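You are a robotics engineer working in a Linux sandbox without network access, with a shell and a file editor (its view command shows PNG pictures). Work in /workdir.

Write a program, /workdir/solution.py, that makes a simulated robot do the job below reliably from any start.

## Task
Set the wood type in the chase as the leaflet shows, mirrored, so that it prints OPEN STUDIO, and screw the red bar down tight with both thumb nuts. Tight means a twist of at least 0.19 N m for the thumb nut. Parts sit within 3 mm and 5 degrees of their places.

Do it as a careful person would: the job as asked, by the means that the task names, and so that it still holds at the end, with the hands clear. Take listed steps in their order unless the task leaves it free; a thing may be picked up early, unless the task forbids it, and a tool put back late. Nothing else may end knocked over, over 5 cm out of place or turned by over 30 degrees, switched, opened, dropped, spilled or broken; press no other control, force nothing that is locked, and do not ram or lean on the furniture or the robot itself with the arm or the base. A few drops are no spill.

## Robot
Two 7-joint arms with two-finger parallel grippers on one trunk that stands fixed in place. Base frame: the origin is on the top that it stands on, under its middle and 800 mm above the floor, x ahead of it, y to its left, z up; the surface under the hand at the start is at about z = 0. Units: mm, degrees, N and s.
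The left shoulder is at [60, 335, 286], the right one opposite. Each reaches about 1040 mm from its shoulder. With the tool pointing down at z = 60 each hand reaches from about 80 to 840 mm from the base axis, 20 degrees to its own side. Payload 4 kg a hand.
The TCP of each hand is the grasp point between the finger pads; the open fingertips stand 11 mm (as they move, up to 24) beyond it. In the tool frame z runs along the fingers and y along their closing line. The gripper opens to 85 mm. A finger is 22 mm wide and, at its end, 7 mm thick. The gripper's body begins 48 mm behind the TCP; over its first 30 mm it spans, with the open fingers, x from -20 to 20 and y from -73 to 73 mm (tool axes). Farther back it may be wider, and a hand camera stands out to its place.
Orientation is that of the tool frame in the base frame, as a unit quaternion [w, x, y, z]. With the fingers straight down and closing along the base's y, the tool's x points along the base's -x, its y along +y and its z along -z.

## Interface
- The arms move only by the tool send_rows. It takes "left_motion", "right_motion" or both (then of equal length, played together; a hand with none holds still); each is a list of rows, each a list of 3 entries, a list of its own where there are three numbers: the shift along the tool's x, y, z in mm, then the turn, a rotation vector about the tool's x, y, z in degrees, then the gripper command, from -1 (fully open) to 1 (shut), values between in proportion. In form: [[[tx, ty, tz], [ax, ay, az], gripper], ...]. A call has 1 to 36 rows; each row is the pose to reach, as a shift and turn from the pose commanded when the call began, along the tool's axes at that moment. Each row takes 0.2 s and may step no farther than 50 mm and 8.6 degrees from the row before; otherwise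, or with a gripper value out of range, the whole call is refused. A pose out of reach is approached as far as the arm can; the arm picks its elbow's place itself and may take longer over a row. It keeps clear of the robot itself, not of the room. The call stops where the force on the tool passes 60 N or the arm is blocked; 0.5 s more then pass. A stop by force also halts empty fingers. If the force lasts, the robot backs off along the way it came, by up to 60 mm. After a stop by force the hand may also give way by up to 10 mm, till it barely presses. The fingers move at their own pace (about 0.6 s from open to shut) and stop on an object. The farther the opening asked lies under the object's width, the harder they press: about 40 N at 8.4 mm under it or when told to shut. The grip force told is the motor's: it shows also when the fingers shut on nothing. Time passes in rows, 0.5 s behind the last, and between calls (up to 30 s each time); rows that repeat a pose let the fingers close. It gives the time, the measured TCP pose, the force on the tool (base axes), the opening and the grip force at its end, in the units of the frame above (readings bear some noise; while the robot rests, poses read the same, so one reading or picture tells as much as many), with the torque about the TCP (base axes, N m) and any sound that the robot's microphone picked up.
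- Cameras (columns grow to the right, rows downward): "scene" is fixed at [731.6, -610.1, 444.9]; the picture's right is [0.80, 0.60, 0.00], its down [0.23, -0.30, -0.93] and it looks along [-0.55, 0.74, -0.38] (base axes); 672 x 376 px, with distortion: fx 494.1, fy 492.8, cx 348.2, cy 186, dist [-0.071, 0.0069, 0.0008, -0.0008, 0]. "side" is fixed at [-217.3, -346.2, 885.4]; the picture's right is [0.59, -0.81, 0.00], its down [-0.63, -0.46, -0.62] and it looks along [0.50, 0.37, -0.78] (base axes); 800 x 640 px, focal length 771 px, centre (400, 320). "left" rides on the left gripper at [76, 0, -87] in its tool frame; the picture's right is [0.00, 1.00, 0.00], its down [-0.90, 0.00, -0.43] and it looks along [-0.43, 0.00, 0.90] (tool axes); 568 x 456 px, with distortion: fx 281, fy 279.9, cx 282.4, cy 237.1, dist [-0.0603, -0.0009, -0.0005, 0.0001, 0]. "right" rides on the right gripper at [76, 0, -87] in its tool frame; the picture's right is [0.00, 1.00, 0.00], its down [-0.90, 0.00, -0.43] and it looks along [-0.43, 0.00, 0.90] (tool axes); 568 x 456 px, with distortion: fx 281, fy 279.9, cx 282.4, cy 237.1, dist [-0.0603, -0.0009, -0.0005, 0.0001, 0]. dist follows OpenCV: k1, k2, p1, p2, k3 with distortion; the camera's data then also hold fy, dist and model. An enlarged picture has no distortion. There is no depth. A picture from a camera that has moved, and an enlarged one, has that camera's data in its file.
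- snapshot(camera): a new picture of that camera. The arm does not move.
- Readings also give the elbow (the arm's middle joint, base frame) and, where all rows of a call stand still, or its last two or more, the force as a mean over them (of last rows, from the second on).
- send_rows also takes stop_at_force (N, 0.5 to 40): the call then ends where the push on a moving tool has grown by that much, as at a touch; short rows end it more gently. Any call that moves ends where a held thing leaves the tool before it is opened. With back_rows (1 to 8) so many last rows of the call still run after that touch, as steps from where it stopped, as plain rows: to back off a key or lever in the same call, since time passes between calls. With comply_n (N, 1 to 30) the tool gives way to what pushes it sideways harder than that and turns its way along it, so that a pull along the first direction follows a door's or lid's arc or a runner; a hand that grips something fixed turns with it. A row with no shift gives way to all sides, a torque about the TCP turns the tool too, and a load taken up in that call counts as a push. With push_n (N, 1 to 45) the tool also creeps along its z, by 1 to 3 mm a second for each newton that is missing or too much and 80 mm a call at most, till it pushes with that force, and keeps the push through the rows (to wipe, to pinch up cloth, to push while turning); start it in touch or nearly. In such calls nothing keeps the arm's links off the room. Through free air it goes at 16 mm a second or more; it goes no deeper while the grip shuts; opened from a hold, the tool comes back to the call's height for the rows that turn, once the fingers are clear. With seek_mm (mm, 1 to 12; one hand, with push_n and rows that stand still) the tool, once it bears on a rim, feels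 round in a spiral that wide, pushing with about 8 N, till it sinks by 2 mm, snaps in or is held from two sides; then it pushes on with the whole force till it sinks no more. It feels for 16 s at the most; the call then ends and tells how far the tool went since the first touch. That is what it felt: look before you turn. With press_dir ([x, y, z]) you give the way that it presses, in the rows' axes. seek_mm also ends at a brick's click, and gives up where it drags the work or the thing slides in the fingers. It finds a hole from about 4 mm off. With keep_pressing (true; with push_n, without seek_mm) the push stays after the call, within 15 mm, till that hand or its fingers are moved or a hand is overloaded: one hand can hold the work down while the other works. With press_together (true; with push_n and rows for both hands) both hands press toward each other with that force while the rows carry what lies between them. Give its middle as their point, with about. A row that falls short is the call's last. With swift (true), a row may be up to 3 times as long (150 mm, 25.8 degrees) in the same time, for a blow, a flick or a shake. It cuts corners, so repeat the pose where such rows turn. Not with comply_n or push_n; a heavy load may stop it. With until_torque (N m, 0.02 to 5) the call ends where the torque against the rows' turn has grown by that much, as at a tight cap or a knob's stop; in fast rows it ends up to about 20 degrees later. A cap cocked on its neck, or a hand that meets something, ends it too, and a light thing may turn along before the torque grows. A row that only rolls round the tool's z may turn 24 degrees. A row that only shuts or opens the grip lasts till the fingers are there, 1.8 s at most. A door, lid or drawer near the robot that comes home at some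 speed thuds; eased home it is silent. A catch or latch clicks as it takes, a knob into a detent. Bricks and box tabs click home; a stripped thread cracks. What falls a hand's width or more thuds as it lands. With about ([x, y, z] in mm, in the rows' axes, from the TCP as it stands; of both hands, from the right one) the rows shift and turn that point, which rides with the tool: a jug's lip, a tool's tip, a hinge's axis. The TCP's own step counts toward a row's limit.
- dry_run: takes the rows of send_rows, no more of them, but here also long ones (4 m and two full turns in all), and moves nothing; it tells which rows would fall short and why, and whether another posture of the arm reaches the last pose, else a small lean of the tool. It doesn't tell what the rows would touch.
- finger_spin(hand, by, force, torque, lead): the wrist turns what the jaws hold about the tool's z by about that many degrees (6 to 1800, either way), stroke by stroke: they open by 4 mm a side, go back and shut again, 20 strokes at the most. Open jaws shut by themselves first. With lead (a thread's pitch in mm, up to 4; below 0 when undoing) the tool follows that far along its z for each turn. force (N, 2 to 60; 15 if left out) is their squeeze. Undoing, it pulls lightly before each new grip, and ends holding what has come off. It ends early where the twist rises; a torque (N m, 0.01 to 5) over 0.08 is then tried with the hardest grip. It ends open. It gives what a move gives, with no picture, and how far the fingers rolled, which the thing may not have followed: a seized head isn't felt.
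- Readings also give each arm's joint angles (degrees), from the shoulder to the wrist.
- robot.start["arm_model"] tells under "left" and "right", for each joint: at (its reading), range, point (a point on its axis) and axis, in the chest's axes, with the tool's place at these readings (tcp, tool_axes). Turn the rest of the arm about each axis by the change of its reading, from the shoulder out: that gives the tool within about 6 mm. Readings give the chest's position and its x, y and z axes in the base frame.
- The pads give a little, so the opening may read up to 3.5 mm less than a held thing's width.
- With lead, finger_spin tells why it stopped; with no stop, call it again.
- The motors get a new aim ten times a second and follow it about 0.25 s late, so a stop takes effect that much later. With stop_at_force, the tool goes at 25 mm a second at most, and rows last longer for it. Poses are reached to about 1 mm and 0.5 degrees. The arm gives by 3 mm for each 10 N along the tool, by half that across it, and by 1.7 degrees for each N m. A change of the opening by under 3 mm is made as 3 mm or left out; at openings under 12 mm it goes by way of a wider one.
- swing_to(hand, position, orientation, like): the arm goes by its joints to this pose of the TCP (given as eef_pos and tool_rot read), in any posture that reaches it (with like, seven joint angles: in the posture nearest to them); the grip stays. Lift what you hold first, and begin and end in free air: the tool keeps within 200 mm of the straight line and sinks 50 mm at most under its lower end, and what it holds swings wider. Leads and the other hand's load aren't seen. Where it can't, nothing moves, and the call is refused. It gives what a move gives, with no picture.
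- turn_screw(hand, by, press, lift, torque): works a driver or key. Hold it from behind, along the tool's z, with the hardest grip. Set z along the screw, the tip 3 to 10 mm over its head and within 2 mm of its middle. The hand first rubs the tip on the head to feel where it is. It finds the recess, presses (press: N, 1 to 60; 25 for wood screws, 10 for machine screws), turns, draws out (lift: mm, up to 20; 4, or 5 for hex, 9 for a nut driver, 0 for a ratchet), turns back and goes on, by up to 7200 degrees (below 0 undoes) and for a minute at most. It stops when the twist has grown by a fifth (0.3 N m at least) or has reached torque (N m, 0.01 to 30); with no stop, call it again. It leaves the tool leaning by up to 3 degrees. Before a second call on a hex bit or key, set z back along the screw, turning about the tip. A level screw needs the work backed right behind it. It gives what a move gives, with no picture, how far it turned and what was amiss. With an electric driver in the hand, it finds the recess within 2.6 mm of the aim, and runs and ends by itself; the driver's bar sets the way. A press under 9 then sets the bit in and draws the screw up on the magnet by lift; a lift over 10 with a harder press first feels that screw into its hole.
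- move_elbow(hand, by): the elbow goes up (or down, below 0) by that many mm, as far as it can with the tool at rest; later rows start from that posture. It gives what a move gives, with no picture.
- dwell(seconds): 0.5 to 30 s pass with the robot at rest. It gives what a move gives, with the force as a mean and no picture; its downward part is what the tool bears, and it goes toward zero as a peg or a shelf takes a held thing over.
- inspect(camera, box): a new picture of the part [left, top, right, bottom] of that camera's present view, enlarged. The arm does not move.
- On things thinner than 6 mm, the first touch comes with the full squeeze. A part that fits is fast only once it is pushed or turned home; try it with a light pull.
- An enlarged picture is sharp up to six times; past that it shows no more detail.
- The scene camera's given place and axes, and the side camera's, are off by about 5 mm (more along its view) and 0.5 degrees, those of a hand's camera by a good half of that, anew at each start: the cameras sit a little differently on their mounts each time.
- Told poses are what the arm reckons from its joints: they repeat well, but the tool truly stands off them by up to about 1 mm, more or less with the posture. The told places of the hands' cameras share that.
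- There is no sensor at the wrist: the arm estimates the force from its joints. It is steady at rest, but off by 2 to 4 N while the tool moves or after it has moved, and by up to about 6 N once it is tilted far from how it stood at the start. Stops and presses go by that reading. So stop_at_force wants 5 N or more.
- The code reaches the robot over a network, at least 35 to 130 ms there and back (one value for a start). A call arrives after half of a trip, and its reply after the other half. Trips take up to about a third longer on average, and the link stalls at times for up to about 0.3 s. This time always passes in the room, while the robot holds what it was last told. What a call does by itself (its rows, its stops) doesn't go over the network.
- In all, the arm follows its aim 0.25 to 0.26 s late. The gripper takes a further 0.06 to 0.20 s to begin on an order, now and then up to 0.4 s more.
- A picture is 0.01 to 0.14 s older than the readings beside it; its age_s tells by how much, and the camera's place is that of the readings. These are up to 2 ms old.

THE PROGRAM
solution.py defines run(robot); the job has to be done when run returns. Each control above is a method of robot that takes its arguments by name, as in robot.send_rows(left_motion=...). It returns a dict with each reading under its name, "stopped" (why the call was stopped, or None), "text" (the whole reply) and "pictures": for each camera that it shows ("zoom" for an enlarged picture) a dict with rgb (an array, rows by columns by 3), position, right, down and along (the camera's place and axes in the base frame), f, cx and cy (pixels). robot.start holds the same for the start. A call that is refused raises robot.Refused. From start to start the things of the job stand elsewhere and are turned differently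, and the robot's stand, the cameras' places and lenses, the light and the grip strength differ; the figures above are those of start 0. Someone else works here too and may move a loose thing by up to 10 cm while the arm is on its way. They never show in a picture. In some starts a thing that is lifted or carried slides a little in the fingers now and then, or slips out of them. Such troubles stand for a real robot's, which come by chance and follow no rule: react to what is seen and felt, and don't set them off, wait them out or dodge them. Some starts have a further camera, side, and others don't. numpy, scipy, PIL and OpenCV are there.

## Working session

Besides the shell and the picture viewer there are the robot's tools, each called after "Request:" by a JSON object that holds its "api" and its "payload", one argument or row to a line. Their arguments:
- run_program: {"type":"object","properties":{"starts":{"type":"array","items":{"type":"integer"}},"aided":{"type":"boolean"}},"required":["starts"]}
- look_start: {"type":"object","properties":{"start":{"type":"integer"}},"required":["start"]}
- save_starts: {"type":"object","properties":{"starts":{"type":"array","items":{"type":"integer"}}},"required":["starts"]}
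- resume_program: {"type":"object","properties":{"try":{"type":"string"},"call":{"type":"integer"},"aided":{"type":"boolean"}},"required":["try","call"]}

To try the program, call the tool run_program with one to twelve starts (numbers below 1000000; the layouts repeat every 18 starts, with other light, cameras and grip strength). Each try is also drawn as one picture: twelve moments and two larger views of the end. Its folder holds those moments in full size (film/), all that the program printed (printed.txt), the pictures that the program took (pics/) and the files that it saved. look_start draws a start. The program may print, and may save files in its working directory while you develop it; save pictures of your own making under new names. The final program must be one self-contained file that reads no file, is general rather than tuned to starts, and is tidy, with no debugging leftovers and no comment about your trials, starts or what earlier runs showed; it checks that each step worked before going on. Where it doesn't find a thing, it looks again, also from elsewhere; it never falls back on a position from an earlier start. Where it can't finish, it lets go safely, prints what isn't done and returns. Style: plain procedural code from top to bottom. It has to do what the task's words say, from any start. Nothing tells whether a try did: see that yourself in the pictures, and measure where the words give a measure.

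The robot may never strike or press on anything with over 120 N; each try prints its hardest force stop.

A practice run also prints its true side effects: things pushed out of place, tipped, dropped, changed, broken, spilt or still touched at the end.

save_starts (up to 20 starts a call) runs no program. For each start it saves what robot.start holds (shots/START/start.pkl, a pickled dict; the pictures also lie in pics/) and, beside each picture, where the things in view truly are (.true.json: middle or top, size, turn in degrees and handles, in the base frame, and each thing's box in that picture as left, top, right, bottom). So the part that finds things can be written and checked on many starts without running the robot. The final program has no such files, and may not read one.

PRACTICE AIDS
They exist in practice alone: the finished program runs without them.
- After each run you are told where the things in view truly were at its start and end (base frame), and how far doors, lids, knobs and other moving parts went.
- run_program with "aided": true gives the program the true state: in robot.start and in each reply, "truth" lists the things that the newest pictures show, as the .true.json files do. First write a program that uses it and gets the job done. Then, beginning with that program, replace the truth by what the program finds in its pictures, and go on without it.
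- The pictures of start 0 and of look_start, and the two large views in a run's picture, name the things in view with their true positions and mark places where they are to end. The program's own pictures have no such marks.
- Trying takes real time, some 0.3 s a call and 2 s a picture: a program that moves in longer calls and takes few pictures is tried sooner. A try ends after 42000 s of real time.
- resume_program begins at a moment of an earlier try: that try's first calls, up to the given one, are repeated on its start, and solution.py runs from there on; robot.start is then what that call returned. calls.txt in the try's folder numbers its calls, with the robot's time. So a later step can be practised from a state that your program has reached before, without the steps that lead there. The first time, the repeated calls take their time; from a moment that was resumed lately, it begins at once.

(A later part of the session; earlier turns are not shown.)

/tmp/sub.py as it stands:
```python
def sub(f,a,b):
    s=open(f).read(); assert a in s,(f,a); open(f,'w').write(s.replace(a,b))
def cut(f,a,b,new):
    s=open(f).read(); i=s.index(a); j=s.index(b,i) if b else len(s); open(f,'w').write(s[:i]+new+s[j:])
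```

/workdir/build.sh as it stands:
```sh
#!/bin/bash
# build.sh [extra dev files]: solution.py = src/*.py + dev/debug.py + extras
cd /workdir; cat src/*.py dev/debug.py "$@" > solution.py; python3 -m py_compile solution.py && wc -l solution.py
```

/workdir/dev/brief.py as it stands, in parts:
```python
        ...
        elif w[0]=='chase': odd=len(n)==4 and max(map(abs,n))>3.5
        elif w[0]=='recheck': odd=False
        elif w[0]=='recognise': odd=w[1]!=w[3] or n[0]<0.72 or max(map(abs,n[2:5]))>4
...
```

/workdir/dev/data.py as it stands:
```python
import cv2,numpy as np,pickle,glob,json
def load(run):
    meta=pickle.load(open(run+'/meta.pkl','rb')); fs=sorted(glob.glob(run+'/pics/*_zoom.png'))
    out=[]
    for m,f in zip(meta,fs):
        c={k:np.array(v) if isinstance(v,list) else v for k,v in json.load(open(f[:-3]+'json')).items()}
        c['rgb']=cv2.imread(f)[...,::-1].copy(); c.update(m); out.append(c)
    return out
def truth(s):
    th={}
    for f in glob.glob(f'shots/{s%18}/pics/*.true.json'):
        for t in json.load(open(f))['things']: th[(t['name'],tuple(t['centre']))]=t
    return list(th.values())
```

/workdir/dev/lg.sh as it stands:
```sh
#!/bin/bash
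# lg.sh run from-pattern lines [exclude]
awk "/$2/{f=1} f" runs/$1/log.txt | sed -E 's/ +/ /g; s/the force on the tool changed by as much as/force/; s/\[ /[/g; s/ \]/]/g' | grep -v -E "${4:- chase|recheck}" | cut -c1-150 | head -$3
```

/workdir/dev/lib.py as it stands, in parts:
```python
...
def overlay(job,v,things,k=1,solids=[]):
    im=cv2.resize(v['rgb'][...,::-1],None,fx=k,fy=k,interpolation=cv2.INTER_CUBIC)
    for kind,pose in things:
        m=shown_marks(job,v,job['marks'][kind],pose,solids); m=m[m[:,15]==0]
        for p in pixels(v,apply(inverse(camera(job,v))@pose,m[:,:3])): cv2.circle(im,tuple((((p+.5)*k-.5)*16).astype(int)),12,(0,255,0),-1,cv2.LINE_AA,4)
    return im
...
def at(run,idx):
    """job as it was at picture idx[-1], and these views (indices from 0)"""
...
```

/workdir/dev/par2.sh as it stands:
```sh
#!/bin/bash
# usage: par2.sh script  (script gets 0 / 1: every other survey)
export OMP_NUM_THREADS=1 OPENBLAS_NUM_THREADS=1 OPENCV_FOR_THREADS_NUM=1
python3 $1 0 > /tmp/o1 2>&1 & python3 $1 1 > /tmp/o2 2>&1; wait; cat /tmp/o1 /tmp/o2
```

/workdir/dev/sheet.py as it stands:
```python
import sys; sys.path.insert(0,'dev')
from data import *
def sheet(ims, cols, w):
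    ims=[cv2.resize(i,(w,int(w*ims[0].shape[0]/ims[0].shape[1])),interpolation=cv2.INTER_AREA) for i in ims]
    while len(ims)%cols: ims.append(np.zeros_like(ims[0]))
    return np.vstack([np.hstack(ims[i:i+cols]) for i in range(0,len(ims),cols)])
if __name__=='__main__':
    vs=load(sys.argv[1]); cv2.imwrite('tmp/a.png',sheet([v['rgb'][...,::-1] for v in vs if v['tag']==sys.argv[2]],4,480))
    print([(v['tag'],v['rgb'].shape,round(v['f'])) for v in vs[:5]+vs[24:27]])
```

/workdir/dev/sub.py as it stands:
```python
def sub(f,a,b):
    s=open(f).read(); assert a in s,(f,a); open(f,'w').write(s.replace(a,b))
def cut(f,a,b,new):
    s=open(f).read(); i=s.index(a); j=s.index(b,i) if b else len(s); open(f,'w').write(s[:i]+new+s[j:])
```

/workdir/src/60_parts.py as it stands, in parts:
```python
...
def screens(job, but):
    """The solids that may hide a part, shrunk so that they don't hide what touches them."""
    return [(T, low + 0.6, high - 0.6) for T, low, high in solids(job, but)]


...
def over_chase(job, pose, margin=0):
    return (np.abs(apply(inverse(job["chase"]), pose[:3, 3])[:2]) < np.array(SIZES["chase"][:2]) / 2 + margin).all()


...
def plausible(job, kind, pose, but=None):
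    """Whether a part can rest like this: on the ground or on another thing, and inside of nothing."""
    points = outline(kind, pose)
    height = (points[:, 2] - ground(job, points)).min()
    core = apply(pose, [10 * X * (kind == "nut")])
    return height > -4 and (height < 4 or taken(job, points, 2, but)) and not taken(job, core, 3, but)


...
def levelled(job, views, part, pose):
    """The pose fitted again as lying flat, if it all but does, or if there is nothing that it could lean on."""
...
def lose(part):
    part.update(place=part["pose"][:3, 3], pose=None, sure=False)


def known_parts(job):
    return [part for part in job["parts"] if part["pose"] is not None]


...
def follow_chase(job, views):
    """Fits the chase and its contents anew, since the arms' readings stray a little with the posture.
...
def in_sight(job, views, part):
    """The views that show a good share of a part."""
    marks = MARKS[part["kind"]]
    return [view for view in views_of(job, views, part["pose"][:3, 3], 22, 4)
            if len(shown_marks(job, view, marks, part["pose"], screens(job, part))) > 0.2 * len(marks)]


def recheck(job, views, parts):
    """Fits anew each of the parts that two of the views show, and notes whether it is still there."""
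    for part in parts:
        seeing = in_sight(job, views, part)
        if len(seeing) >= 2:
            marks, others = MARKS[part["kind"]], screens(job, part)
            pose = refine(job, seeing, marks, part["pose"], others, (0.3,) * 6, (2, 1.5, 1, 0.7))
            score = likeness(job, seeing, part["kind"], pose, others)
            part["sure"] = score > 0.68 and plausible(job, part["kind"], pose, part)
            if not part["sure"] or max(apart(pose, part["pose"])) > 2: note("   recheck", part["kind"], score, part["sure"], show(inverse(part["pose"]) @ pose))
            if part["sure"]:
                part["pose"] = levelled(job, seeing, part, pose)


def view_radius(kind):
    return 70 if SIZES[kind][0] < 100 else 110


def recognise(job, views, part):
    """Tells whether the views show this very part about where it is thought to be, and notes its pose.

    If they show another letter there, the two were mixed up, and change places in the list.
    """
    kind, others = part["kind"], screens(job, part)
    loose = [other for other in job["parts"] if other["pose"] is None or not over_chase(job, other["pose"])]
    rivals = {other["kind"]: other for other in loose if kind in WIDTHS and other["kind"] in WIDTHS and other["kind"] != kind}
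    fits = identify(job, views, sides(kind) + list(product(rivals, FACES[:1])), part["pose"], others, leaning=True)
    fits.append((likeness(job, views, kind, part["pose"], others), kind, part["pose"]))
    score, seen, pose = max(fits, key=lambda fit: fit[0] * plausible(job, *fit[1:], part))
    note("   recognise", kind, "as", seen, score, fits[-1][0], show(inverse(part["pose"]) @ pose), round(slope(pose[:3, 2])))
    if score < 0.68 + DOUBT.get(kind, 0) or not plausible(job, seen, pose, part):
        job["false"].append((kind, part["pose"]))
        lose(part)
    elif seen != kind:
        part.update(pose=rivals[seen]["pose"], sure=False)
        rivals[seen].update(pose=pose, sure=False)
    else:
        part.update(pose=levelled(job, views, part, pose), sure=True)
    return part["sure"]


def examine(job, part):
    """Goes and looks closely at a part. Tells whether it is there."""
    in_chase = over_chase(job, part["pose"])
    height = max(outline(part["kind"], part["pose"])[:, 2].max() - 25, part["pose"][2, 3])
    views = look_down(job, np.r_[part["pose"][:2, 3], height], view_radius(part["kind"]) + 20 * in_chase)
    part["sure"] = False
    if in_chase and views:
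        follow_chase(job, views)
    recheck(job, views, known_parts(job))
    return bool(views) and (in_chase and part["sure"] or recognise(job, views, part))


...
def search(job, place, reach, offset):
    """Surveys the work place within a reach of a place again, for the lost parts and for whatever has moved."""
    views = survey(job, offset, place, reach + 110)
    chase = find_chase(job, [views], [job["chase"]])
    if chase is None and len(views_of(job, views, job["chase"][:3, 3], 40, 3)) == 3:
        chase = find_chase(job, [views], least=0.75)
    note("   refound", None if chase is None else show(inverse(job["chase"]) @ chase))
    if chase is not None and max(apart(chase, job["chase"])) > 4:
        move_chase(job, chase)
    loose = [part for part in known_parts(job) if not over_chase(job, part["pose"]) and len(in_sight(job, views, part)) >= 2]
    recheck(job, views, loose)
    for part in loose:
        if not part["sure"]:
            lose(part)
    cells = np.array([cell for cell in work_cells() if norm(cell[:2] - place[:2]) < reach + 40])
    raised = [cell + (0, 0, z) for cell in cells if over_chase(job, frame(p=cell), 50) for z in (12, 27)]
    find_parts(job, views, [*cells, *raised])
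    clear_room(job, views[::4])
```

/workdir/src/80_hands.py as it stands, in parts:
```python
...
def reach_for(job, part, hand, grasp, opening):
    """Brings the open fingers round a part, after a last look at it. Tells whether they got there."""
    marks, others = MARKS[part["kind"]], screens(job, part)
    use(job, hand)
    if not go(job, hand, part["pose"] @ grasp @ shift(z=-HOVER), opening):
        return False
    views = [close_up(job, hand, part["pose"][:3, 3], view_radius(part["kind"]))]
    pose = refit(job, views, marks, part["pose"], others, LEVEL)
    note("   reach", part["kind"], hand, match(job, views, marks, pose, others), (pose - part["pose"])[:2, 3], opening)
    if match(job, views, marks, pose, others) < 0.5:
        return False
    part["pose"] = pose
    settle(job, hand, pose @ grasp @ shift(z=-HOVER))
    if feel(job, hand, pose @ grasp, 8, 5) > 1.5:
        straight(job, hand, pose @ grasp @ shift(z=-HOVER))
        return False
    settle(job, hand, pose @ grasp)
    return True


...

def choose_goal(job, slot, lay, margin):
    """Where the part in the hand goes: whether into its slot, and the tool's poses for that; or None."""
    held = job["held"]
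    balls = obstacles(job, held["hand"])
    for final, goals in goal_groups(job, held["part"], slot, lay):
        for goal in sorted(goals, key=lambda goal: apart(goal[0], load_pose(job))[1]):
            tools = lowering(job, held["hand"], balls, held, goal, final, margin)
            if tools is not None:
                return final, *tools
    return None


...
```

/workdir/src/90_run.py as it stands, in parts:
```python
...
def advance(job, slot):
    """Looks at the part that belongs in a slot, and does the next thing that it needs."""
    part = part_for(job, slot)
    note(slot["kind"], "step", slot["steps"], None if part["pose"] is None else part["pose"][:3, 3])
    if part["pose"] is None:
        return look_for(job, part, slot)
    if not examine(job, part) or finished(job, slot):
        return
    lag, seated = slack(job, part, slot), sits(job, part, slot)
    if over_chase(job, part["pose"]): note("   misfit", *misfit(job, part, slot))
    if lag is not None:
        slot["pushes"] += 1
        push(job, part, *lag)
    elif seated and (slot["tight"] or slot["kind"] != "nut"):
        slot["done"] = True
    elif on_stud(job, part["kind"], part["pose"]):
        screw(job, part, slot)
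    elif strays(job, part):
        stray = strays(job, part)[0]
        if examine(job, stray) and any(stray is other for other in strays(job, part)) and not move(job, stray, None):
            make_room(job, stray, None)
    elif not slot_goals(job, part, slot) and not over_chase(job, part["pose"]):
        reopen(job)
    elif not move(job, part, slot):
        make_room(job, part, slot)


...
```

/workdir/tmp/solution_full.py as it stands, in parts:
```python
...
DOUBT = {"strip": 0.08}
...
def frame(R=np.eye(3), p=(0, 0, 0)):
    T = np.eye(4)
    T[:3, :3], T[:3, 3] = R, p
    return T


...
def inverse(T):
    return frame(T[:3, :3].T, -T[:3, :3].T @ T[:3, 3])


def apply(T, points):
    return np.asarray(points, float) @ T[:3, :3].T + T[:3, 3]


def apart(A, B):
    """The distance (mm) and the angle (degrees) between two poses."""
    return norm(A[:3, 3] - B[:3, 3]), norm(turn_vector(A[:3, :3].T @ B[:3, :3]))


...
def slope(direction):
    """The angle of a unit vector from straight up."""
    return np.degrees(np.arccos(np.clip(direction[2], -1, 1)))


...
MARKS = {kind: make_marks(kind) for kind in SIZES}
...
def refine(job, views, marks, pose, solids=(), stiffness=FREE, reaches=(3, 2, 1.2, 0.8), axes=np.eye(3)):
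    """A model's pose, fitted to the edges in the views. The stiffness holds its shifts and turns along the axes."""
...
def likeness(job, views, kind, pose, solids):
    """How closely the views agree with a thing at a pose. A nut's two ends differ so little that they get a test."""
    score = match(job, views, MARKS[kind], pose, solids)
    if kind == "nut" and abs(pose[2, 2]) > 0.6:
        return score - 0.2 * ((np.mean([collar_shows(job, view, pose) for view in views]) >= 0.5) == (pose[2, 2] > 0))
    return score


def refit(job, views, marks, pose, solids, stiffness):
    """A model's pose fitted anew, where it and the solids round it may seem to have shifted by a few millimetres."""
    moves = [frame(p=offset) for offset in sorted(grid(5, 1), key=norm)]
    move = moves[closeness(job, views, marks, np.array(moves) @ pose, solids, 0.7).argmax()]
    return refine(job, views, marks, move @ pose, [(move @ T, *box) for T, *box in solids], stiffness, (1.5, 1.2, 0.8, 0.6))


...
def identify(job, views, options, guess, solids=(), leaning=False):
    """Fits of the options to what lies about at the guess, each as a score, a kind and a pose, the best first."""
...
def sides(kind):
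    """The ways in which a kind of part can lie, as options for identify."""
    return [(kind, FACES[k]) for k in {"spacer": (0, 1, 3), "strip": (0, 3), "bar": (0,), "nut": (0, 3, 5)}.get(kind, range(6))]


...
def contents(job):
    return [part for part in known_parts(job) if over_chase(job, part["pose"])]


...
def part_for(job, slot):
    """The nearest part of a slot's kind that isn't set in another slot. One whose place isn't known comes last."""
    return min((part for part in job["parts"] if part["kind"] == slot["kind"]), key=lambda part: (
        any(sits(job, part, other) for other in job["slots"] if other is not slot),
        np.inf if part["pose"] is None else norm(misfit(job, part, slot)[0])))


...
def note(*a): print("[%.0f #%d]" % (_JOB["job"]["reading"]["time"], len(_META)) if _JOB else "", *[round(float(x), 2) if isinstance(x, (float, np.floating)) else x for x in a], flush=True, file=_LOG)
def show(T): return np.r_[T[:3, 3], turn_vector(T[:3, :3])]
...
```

```bash
cd /workdir && grep -h -E "recheck.*False" runs/029*/log.txt | awk '{printf "%s:%s ", $4,$5}' ; echo; grep -h -E "recognise" runs/029*/log.txt | awk '{print $7}' | sort -n | tr '\n' ' ' | cut -c1-400; echo;  grep -h -E " reach " runs/029*/log.txt | awk '{print $6}' | sort -n | tr '\n' ' ' | cut -c1-300; echo; grep -h -E " found " runs/029*/log.txt | awk '{print $5 $4}' | sort -n | tr '\n' ' ' | cut -c1-300
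```

```text
I:0.59 O:0.01 strip:0.73 nut:0.56 U:0.68 U:0.6 U:0.26 U:0.31 U:0.27 U:0.51 U:0.68 U:0.66 spacer:0.56 E:0.07 E:0.08 nut:0.63 I:0.6 strip:0.56 I:0.54 I:0.54 I:0.47 I:0.53 O:0.05 I:0.59 P:0.59 nut:0.55 
0.14 0.25 0.33 0.43 0.59 0.66 0.71 0.72 0.83 0.85 0.85 0.85 0.86 0.87 0.87 0.87 0.87 0.87 0.87 0.87 0.88 0.88 0.88 0.88 0.88 0.88 0.88 0.88 0.88 0.88 0.88 0.88 0.88 0.88 0.89 0.89 0.89 0.89 0.89 0.89 0.89 0.89 0.89 0.89 0.89 0.89 0.89 0.89 0.89 0.89 0.89 0.89 0.9 0.9 0.9 0.9 0.9 0.9 0.9 0.9 0.9 0.9 0.9 0.9 0.9 0.9 0.9 0.9 0.9 0.9 0.9 0.9 0.9 0.9 0.9 0.91 0.91 0.91 0.91 0.91 0.91 0.91 0.91 0.91 0.9

0.02 0.05 0.27 0.32 0.59 0.71 0.74 0.82 0.82 0.83 0.83 0.84 0.84 0.84 0.84 0.84 0.84 0.84 0.84 0.84 0.85 0.85 0.85 0.85 0.85 0.85 0.85 0.86 0.86 0.86 0.86 0.86 0.86 0.86 0.86 0.86 0.86 0.87 0.87 0.87 0.87 0.87 0.87 0.87 0.87 0.87 0.88 0.88 0.88 0.88 0.88 0.88 0.89 0.89 0.89 0.89 0.89 0.89 0.89 0.9 0

0.6U 0.65U 0.66U 0.73spacer 0.79U 0.79nut 0.8T 0.8U 0.81nut 0.81nut 0.82D 0.82N 0.82P 0.82S 0.82spacer 0.83I 0.83S 0.83S 0.83T 0.83nut 0.83spacer 0.84D 0.84E 0.84I 0.84P 0.84P 0.84spacer 0.85E 0.85N 0.85O 0.85O 0.85S 0.85S 0.85U 0.85spacer 0.86D 0.86E 0.86E 0.86O 0.86P 0.86S 0.86T 0.86T 0.86nut 0.86
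```

```bash
cd /workdir && for s in 43 45 46 47 48 49; do grep -E "found I|recheck I.*False|recognise I|I step" runs/029_start$s/log.txt | sed -E 's/ +/ /g; s/\[ /[/g; s/ \]/]/g' | cut -c1-100 | sed "s/^/$s /" | grep -v "step [23]"; done;  grep -h -E "recognise" runs/023*/log.txt runs/025*/log.txt | awk '$7<0.8 && $7>0.6 {printf "%s:%s<%s ", $4,$7,$NF}'
```

```text
43 [113 #57] found I 0.88 [331.07 196.5 20.5] 0
43 [716 #124] I step 1 [330.51 196.1 20.5]
43 [720 #126] recognise I as I 0.91 0.91 [0. 0. 0. 0. 0. 0.] 0
43 [760 #130] recheck I 0.59 False [0.21 0.57 -0.03 -0.09 -0.67 -0.76]
43 [760 #130] recognise I as I 0.91 0.59 [1.82 -1.38 -0.11 0.24 -0.04 -0.08] 0
45 [117 #57] found I 0.84 [351.91 161.37 20.5] 0
45 [831 #162] I step 1 [350.35 162.05 20.5]
45 [835 #164] recognise I as I 0.9 0.9 [0. 0. 0. 0. 0. 0.] 0
46 [115 #57] found I 0.87 [330.63 195.51 20.5] 0
46 [723 #145] I step 1 [330.46 195.43 20.5]
46 [727 #147] recognise I as I 0.92 0.92 [0. 0. 0. 0. 0. 0.] 0
47 [129 #61] found I 0.89 [292.55 198.72 20.5] 0
47 [350 #85] recheck I 0.6 False [0.74 -0.29 0.57 0.18 -3.79 0.47]
47 [585 #115] recheck I 0.54 False [0.6 0.01 -0. -0.03 -1.6 -0.23]
47 [606 #117] recheck I 0.54 False [0.61 0.08 0.48 -0.04 -1.37 -0.23]
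47 [742 #129] recheck I 0.47 False [-0.65 0.44 0.18 0.12 0.11 -0.7]
47 [742 #129] I step 1 [291.03 201.27 20.5]
47 [748 #131] recheck I 0.53 False [-0.15 1.22 -0.9 -0.5 0.9 -0.15]
47 [748 #131] recognise I as I 0.91 0.5 [-1.95 2.69 0.61 0. 0. 179.88] 0
48 [122 #58] found I 0.83 [342.35 283.86 20.5] 0
48 [537 #105] recheck I 0.59 False [-0.05 0.21 -0.23 -0.13 -0.51 0.22]
48 [812 #151] I step 1 [342.37 283.95 20.5]
48 [816 #153] recognise I as I 0.89 0.89 [0. 0. 0. 0. 0. 0.] 0
49 [112 #58] found I 0.88 [330.67 245.89 20.5] 0
49 [772 #153] I step 1 [331.51 244.8 20.5]
49 [775 #155] recognise I as I 0.9 0.88 [-0.18 -0.02 0.84 0. -0. -0.04] 0
nut:0.77<0 nut:0.79<0 S:0.79<0 T:0.76<0 D:0.79<0 nut:0.79<3 nut:0.72<93 nut:0.78<10 nut:0.63<104 strip:0.61<90 nut:0.77<0 nut:0.79<12 nut:0.79<0 strip:0.62<0 strip:0.64<86 strip:0.63<90 strip:0.64<78 strip:0.63<90 strip:0.7<90 strip:0.65<14 nut:0.75<90 
```

```bash
cd /workdir && python3 - <<'E'
exec(open('dev/sub.py').read())
cut('src/60_parts.py','def recheck(','def view_radius','''def recheck(job, views, but=None):
    """Fits anew each part that two of the views show, and notes whether it is still there, or plainly gone."""
    for part in known_parts(job):
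        seeing = in_sight(job, views, part)
        if len(seeing) >= 2:
            others = screens(job, part)
            pose = refit(job, seeing, MARKS[part["kind"]], part["pose"], others, (0.3,) * 6)
            score = likeness(job, seeing, part["kind"], pose, others)
            part["sure"] = score > 0.68 and plausible(job, part["kind"], pose, part)
            if not part["sure"] or max(apart(pose, part["pose"])) > 2: note("   recheck", part["kind"], score, part["sure"], show(inverse(part["pose"]) @ pose))
            if part["sure"]:
                part["pose"] = levelled(job, seeing, part, pose)
            elif score < 0.4 and part is not but and not over_chase(job, part["pose"]):
                lose(part)


''')
sub('src/60_parts.py','recheck(job, views, known_parts(job))','recheck(job, views, part)')
cut('src/60_parts.py','    loose = [part for part in known_parts(job) if not over_chase(job, part["pose"]) and len(in_sight','    cells = np.array([cell','''    recheck({**job, "parts": job["parts"]}, views)
''')
E
sed -n '/^def search/,$p' src/60_parts.py
```

```text
def search(job, place, reach, offset):
    """Surveys the work place within a reach of a place again, for the lost parts and for whatever has moved."""
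    views = survey(job, offset, place, reach + 110)
    chase = find_chase(job, [views], [job["chase"]])
    if chase is None and len(views_of(job, views, job["chase"][:3, 3], 40, 3)) == 3:
        chase = find_chase(job, [views], least=0.75)
    note("   refound", None if chase is None else show(inverse(job["chase"]) @ chase))
    if chase is not None and max(apart(chase, job["chase"])) > 4:
        move_chase(job, chase)
    recheck({**job, "parts": job["parts"]}, views)
    cells = np.array([cell for cell in work_cells() if norm(cell[:2] - place[:2]) < reach + 40])
    raised = [cell + (0, 0, z) for cell in cells if over_chase(job, frame(p=cell), 50) for z in (12, 27)]
    find_parts(job, views, [*cells, *raised])
    clear_room(job, views[::4])
```

```bash
cd /workdir && python3 - <<'E'
exec(open('dev/sub.py').read())
cut('src/60_parts.py','def recheck(','def view_radius','''def recheck(job, views, part):
    """Fits a part anew if two of the views show its place, and notes whether it is there. Tells if it is plainly gone."""
    seeing, others = in_sight(job, views, part), screens(job, part)
    if len(seeing) < 2:
        return False
    pose = refit(job, seeing, MARKS[part["kind"]], part["pose"], others, (0.3,) * 6)
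    score = likeness(job, seeing, part["kind"], pose, others)
    part["sure"] = score > 0.68 and plausible(job, part["kind"], pose, part)
    if not part["sure"] or max(apart(pose, part["pose"])) > 2: note("   recheck", part["kind"], score, part["sure"], show(inverse(part["pose"]) @ pose))
    if part["sure"]:
        part["pose"] = levelled(job, seeing, part, pose)
    return score < 0.4


''')
sub('src/60_parts.py','''    recheck(job, views, part)
''','''    for other in known_parts(job):
        if recheck(job, views, other) and other is not part and not over_chase(job, other["pose"]):
            lose(other)
''')
sub('src/60_parts.py','''    recheck({**job, "parts": job["parts"]}, views)
''','''    for part in known_parts(job):
        if not over_chase(job, part["pose"]) and recheck(job, views, part):
            lose(part)
''')
sub('src/90_run.py','''    """Looks at the part that belongs in a slot, and does the next thing that it needs."""
    part = part_for(job, slot)
''','''    """Looks at the part that belongs in a slot, and does the next thing that it needs. What was just lost comes first."""
    part = next((part for part in job["parts"] if part["pose"] is None and part["place"] is not None), part_for(job, slot))
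''')
E
cat > dev/t_re.py <<'E'
exec(open('/workdir/dev/lib.py').read())
import copy
LOG=[]
def note(*a): LOG.append(a)
def old(job,views,part):
    seeing=in_sight(job,views,part); others=screens(job,part)
    pose=refine(job,seeing,MARKS[part['kind']],part['pose'],others,(0.3,)*6,(2,1.5,1,0.7)); return likeness(job,seeing,part['kind'],pose,others),pose
def new(job,views,part):
    seeing=in_sight(job,views,part); others=screens(job,part)
    pose=refit(job,seeing,MARKS[part['kind']],part['pose'],others,(0.3,)*6); return likeness(job,seeing,part['kind'],pose,others),pose
import re
for run in sorted(glob.glob('/workdir/runs/029*'))[int(sys.argv[1])::2]:
    idx=sorted({int(m) for m in re.findall(r'#(\d+)\] +(?:recognise|misfit)',open(run+'/log.txt').read())}); out=[]; n=0; T=0
    for i in idx:
        job,views=at(run,[i-2,i-1])
        if any(over_chase(job,frame(p=apply(v['tool'],(55,0,95)))) for v in views): follow_chase(job,views)
        for part in known_parts(job):
            if len(in_sight(job,views,part))>=2:
                a,A=old(job,views,part); t=time.time(); b,B=new(job,views,part); T+=time.time()-t; n+=1
                if abs(a-b)>0.05 or min(a,b)<0.68 or apart(A,B)[0]>0.7: out.append('%d %s%s %.2f>%.2f %.1f'%(i,part['kind'][:3],'c'*int(over_chase(job,part['pose'])),a,b,apart(A,B)[0]))
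    print(run[-7:],n,'%.2fs'%(T/n),'|'.join(out),flush=True)
E
time dev/par2.sh dev/t_re.py
```

```text
start43 208 0.03s 66 str 0.91>0.88 0.9|84 spac 0.87>0.84 0.8|104 strc 0.95>0.88 1.3|130 Ic 0.58>0.90 2.5|136 spac 0.88>0.82 1.0|136 Ic 0.89>0.88 0.7|148 strc 0.90>0.89 1.4|161 strc 0.86>0.88 2.6
start46 193 0.03s 69 spac 0.83>0.83 1.2|71 spa 0.56>0.63 2.4|75 E 0.07>0.08 2.6|83 E 0.08>0.10 3.2|113 spac 0.88>0.89 0.8|119 spac 0.84>0.81 0.9|119 Nc 0.86>0.87 1.2|125 spac 0.78>0.82 2.4|125 Nc 0.81>0.80 0.8|127 spac 0.85>0.76 3.2|157 Ic 0.90>0.82 1.2|175 spac 0.92>0.91 0.8|223 nutc 0.83>0.84 1.3
start48 196 0.03s 69 O 0.05>0.08 6.4|87 spac 0.92>0.76 1.1|101 str 0.91>0.87 1.2|105 I 0.59>0.59 0.0|107 spac 0.90>0.87 1.0|119 spac 0.96>0.93 1.1|157 spac 0.94>0.80 1.1|169 strc 0.88>0.86 3.9|175 strc 0.91>0.90 4.0|175 barc 0.71>0.74 4.8|181 strc 0.88>0.87 2.4|193 spac 0.90>0.89 1.7|193 barc 0.93>0.92 1.3|196 spac 0.82>0.90 1.7|196 strc 0.89>0.91 1.7|196 barc 0.93>0.93 1.1|199 strc 0.92>0.92 1.0
start45 245 0.03s 63 spac 0.82>0.91 1.6|68 O 0.01>0.02 5.9|70 O 0.72>0.91 2.1|74 spac 0.86>0.90 1.3|74 str 0.91>0.92 0.8|80 str 0.73>0.88 5.2|100 spac 0.91>0.87 0.8|104 spac 0.80>0.86 1.6|104 nut 0.56>0.56 0.5|106 strc 0.79>0.78 1.2|114 Nc 0.86>0.84 1.1|156 Uc 0.60>0.60 0.8|168 spac 0.84>0.77 1.2|168 Ic 0.83>0.88 1.6|174 Ic 0.84>0.92 1.7|208 Uc 0.26>0.64 6.3|211 Uc 0.31>0.49 5.5|214 spac 0.86>0.88 1.7|214 Uc 0.26>0.61 6.4|244 Uc 0.51>0.59 4.0|334 strc 0.80>0.82 1.2|334 Ic 0.79>0.87 2.2|340 Ic 0.80>0.84 2.2|342 spac 0.87>0.93 1.3|349 Ic 0.91>0.88 1.7|358 spac 0.81>0.87 2.0|368 spac 0.88>0.78 1.2|368 barc 0.94>0.94 1.6|376 Uc 0.66>0.90 2.3
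start47 205 0.03s 73 spac 0.90>0.84 1.2|85 I 0.60>0.89 1.0|91 I 0.70>0.91 1.4|93 P 0.87>0.90 0.8|97 str 0.56>0.90 2.6|99 Ec 0.85>0.84 0.9|99 str 0.87>0.91 2.5|103 spac 0.88>0.90 0.9|103 strc 0.90>0.90 0.8|113 Pc 0.89>0.80 1.1|113 strc 0.90>0.85 1.3|115 I 0.54>0.93 3.7|117 I 0.54>0.93 3.5|129 I 0.47>0.87 3.1|131 spac 0.93>0.92 2.2|131 I 0.53>0.90 2.7|141 spac 0.93>0.93 1.1|141 Dc 0.87>0.90 1.9|155 Ic 0.82>0.81 0.8|181 Ic 0.82>0.78 1.1
start49 199 0.03s 60 spa 0.78>0.93 1.2|64 P 0.59>0.79 2.1|70 str 0.94>0.92 0.8|119 spac 0.89>0.86 1.3|119 str 0.90>0.89 0.7|127 str 0.95>0.93 1.8|131 T 0.87>0.87 0.8|159 spac 0.82>0.70 1.3|167 U 0.70>0.88 2.5|171 strc 0.89>0.86 2.4|171 Ic 0.77>0.77 2.0|171 Uc 0.78>0.90 2.2|177 Tc 0.87>0.88 0.9|177 Uc 0.77>0.90 2.2|183 Ic 0.86>0.88 1.5|186 Ic 0.88>0.88 2.0|189 Ic 0.87>0.89 2.0|210 spac 0.85>0.87 1.1|213 Nc 0.81>0.84 0.7
real	0m43.028s
user	1m20.556s
sys	0m0.512s
```

```bash
cd /workdir && python3 - <<'E'
exec(open('dev/sub.py').read())
cut('src/60_parts.py','def recheck(','def view_radius','''def fit_again(job, views, part, stiffness):
    """A known part's score and pose in new views. It counts as shifted only if that matches clearly better."""
    marks, others = MARKS[part["kind"]], screens(job, part)
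    poses = [refine(job, views, marks, part["pose"], others, stiffness, (1.5, 1, 0.7, 0.5)),
             refit(job, views, marks, part["pose"], others, stiffness)]
    scores = [likeness(job, views, part["kind"], pose, others) - doubt for pose, doubt in zip(poses, (0, 0.04))]
    if max(scores) < 0.68 or max(apart(poses[np.argmax(scores)], part["pose"])) > 2: note("   recheck", part["kind"], len(views), np.array(scores), show(inverse(part["pose"]) @ poses[np.argmax(scores)]))
    return max(scores), poses[np.argmax(scores)]


def recheck(job, views, part):
    """Fits a part anew if two of the views show its place, and notes whether it is there. Tells if it is plainly gone."""
    seeing = in_sight(job, views, part)
    if len(seeing) < 2:
        return False
    score, pose = fit_again(job, seeing, part, (0.3,) * 6)
    part["sure"] = score > 0.68 and plausible(job, part["kind"], pose, part)
    if part["sure"]:
        part["pose"] = levelled(job, seeing, part, pose)
    return score < 0.4


''')
cut('src/80_hands.py','''                marks, others = MARKS[part["kind"]], screens(job, part)
                fits = [refine''','''

def choose_goal''','''                score, pose = fit_again(job, [view], part, (0.5, 0.5, 100, 100, 100, 0.5))
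                part["pose"] = pose if score > 0.6 else part["pose"]
''')
sub('dev/t_re.py',"pose=refit(job,seeing,MARKS[part['kind']],part['pose'],others,(0.3,)*6); return likeness(job,seeing,part['kind'],pose,others),pose","return fit_again(job,seeing,part,(0.3,)*6)")
sub('dev/t_re.py',"abs(a-b)>0.05 or min(a,b)<0.68 or apart(A,B)[0]>0.7","a-b>0.03 or b<0.72")
sub('dev/brief.py',"elif w[0]=='recheck': odd=False","elif w[0]=='recheck': odd=max(n[1:3])<0.6 and n[0]>1 or n[0]==1 and max(n[1:3])>0.6 and max(map(abs,n[3:]))>3")
E
dev/par2.sh dev/t_re.py; ./build.sh
```

```text
start43 208 0.04s 66 str 0.91>0.86 0.7|116 Tc 0.93>0.89 0.0|124 Oc 0.93>0.89 0.0|158 nutc 0.87>0.82 0.1
start46 193 0.04s 71 spa 0.56>0.59 2.4|75 E 0.07>0.06 1.0|81 spac 0.91>0.87 0.6|83 E 0.08>0.06 3.2|121 I 0.70>0.69 1.3
start48 196 0.04s 69 O 0.05>0.05 0.5|81 spac 0.94>0.90 0.6|89 E 0.90>0.86 0.0|105 I 0.59>0.59 0.1|119 Tc 0.91>0.87 1.3|175 barc 0.71>0.70 4.8
start45 245 0.04s 68 O 0.01>0.01 0.5|76 spa 0.87>0.84 0.3|98 str 0.92>0.88 0.1|100 spac 0.91>0.88 0.1|104 nut 0.56>0.55 0.1|156 Uc 0.60>0.57 0.2|162 I 0.89>0.85 0.0|208 Uc 0.26>0.60 6.3|211 Uc 0.31>0.45 5.5|214 Uc 0.26>0.57 6.4|244 Uc 0.51>0.55 4.0|340 Ec 0.84>0.81 0.5|340 Dc 0.90>0.86 0.3|346 nutc 0.85>0.81 0.0
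start47 205 0.04s 73 spac 0.90>0.84 1.2|97 spac 0.91>0.87 0.1|113 strc 0.90>0.85 1.3|115 T 0.87>0.83 0.0|121 Tc 0.91>0.87 0.1|161 nutc 0.87>0.83 0.0
start49 199 0.04s 119 spac 0.89>0.85 1.2|177 Oc 0.88>0.85 0.7
1855 solution.py
```

```bash
cd /workdir && dev/lg.sh 029_start48 "bar step 1" 16 "XXX"; cat > /tmp/v.py <<'E'
exec(open('/workdir/dev/lib.py').read())
run='runs/029_start48'; job,views=at(run,[173,174]); follow_chase(job,views)
bar=[p for p in job['parts'] if p['kind']=='bar'][0]; print(show(inverse(job['chase'])@bar['pose']))
s,pose=fit_again(job,views,bar,(0.3,)*6); print(s,show(inverse(job['chase'])@pose))
for f in identify(job,views,sides('bar'),bar['pose'],screens(job,bar),True): print(f[0],show(inverse(job['chase'])@f[2]))
cv2.imwrite('tmp/v.png',np.hstack([overlay(job,v,[('bar',pose)]) for v in views]))
E
python3 /tmp/v.py
```

```text
[964 #169] bar step 1 [417.47 312.5 13.5]
[974 #171] recognise bar as bar 0.94 0.93 [0.09 -0.01 -0.52 -0. 0. 0.01] 0
[974 #171] plan bar final 0.0 2
[977 #172] reach bar left 0.91 [0.08 0.1] 62.0
[990 #172] gripped 46.0 46.0 [1.3, -1.2, 1.6]
[994 #173] load [0.52 0.49 0.23 0.14] [-0.03 -1.18 0.15 0. 0.03 -0.31]
[994 #173] chase [1.28 -0.64 -0.67 0.04]
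[1003 #173] landing bar [0.27 0.24 -0.38] [0.7, -0.9, -1.6]
[1007 #173] bar step 2 [253.41 101.78 16.69]
[1010 #175] chase [-0.08 0.13 -0.93 -0.05]
[1010 #175] recheck O 0.83 True [-0.8 -0.05 0.25 -0.09 2.02 -0.33]
[1010 #175] misfit [-0.15 -0.96 0.] 0.6
[1010 #175] nut step 1 [330.61 -173.39 15.5]
[1020 #177] recognise nut as nut 0.91 0.91 [0. 0. 0. 0. 0. 0.] 0
[1020 #177] plan nut final 0.0 20
[1024 #178] reach nut right 0.9 [-0.16 -0.04] 42
[-53.3    0.2    4.69  -0.02  -0.15 -89.88]
0.6972631 [-54.81   3.78   6.59   0.7    0.25 -89.98]
0.8741219 [-53.75   0.09  10.86   3.96   2.7  -90.7 ]
0.7384031 [-53.08   2.22  10.74  -0.    -0.   -90.76]
0.733056 [-53.42   1.6   10.03   1.96  -2.77  88.91]
0.6839947 [-53.17   3.5   10.96   0.    -0.    89.15]
```

View /workdir/tmp/v.png

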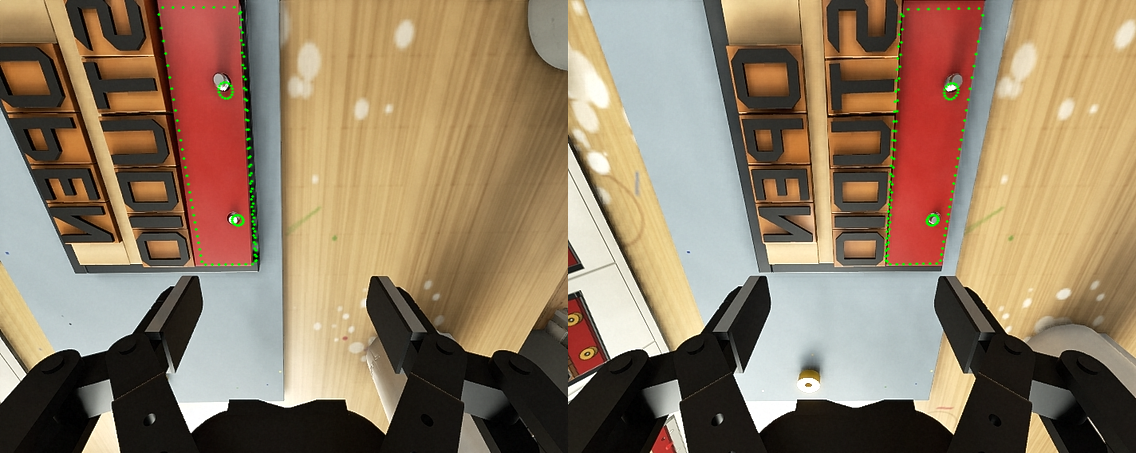

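```bash
cd /workdir && cat > dev/t_re.py <<'E'
exec(open('/workdir/dev/lib.py').read())
import re
def note(*a): pass
S=[]
for run in sorted(glob.glob('/workdir/runs/029*')+glob.glob('/workdir/runs/023*'))[int(sys.argv[1])::2]:
    idx=sorted({int(m) for m in re.findall(r'#(\d+)\] +(?:misfit)',open(run+'/log.txt').read())}); out=[]
    for i in idx:
        job,views=at(run,[i-2,i-1]); follow_chase(job,views)
        aim=np.mean([apply(v['tool'],(55,0,95)) for v in views],0); me=min(known_parts(job),key=lambda p:norm(p['pose'][:3,3]-aim))
        for part in contents(job):
            if len(in_sight(job,views,part))>=2:
                b,B=fit_again(job,in_sight(job,views,part),part,(0.3,)*6); S.append((b,part is me))
                if b<0.8 and part is me:
                    f=identify(job,views,sides(part['kind']),part['pose'],screens(job,part),True)[0]
                    out.append('%d %s %.2f>%.2f %.1f/%.0f'%(i,part['kind'][:3],b,f[0],norm(f[2][:3,3]-B[:3,3]),slope(np.abs(f[2][:3,2]))))
    print(run[14:],'|'.join(out),flush=True)
S=np.array(S)
for me in (0,1): print(me,np.histogram(S[S[:,1]==me,0],[0,.68,.72,.76,.8,.84,1])[0])
E
dev/par2.sh dev/t_re.py
```

```text
023_start36 
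023_start39 217 nut 0.47>0.86 5.6/1|220 nut 0.41>0.85 10.0/0|224 nut 0.46>0.86 6.4/0|228 nut 0.44>0.87 7.5/3|230 nut 0.47>0.86 5.1/0|233 nut 0.38>0.88 10.1/0
023_start42 
029_start43 
029_start46 
029_start48 175 bar 0.70>0.87 5.7/4
0 [  0   0   0   9  52 945]
1 [  6   1   0   0   6 135]
023_start37 
023_start41 
023_start44 
029_start45 106 str 0.79>0.81 12.9/0|208 U 0.60>0.72 6.1/81|211 U 0.45>0.71 5.7/83
029_start47 
029_start49 
0 [  0   0   0   1  74 594]
1 [  2   0   0   1  10 105]
```

```bash
cd /workdir && sed -i 's/part\["sure"\] = score > 0.68 and plausible/part["sure"] = score > 0.77 and plausible/; s/if max(scores) < 0.68 or max/if max(scores) < 0.77 or max/' src/60_parts.py && dev/lg.sh 029_start45 "strip step 2" 14 "XXX"; cat > /tmp/v.py <<'E'
exec(open('/workdir/dev/lib.py').read())
run='runs/029_start45'; job,views=at(run,[104,105]); follow_chase(job,views)
bar=[p for p in job['parts'] if p['kind']=='strip'][0]; print(show(inverse(job['chase'])@bar['pose']))
s,pose=fit_again(job,views,bar,(0.3,)*6); print(s,show(inverse(job['chase'])@pose))
F=identify(job,views,sides('strip'),bar['pose'],screens(job,bar),True)
for f in F[:4]: print(f[0],show(inverse(job['chase'])@f[2]))
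cv2.imwrite('tmp/v.png',np.hstack([overlay(job,v,[('strip',pose)]) for v in views]))
E
python3 /tmp/v.py
```

```text
[546 #102] strip step 2 [305.59 -0.33 20.16]
[549 #104] chase [0.23 0.09 0.62 -0.04]
[549 #104] recheck strip 0.88 True [-0.12 -0.46 0.25 -2.12 0.1 0.14]
[549 #104] recheck nut 0.56 False [0.81 1.81 0.32 -1.02 -0.12 -0.07]
[549 #104] misfit [-20.32 -0.42 0.] 0.21
[566 #104] stroke [-0. -0. -4.] 1.04 [0.2, -0.3, -0.2]
[571 #104] stroke [24.63 0.04 0.] 2.37 [-3.4, -0.9, 1.1]
[573 #104] stroke [-5. -0.01 -0.] 2.36 [0.9, -0.1, 0.4]
[575 #104] strip step 3 [326.09 -0.16 20.]
[578 #106] chase [0.52 -0.42 0.95 -0.1]
[578 #106] recheck nut 0.72 True [0.91 1.83 0.66 -1.4 -0.03 0.03]
[578 #106] misfit [-0.51 0.22 0.] 0.05
[578 #106] S step 1 [259.5 -184.76 20.5]
[585 #108] recheck S 0.85 True [0.64 -0.54 1.83 0.25 -0.33 -0.01]
[ 20.    -0.42   8.     0.     0.   -89.79]
0.790393 [ 19.7   -0.03   9.11  -0.04   0.01 -89.95]
0.80760545 [ 17.31   1.02  -3.54   0.    -0.   -89.98]
0.80760205 [17.31  1.02 -3.54 -0.   -0.   90.02]
0.77520823 [ 15.55  -3.75 -10.37   5.38   1.15  89.56]
0.7727292 [19.14  4.05  2.79 64.95 80.4  58.36]
```

View /workdir/tmp/v.png

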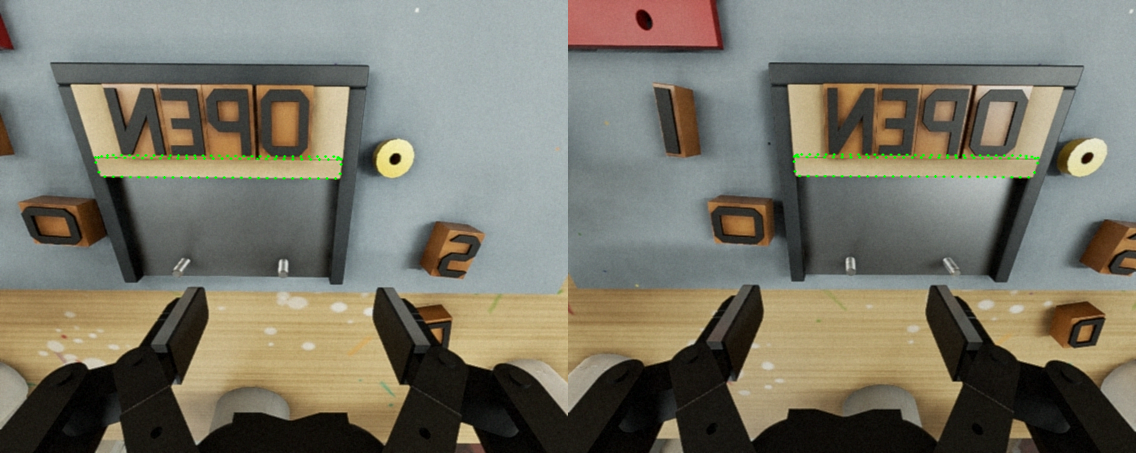

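```bash
cd /workdir && python3 - <<'E'
exec(open('dev/sub.py').read())
sub('src/60_parts.py','if score < 0.68 + DOUBT.get(kind, 0) or not','if score < 0.68 + DOUBT.get(kind, 0) * (not over_chase(job, pose)) or not')
E
./build.sh
```

```text
1855 solution.py
```

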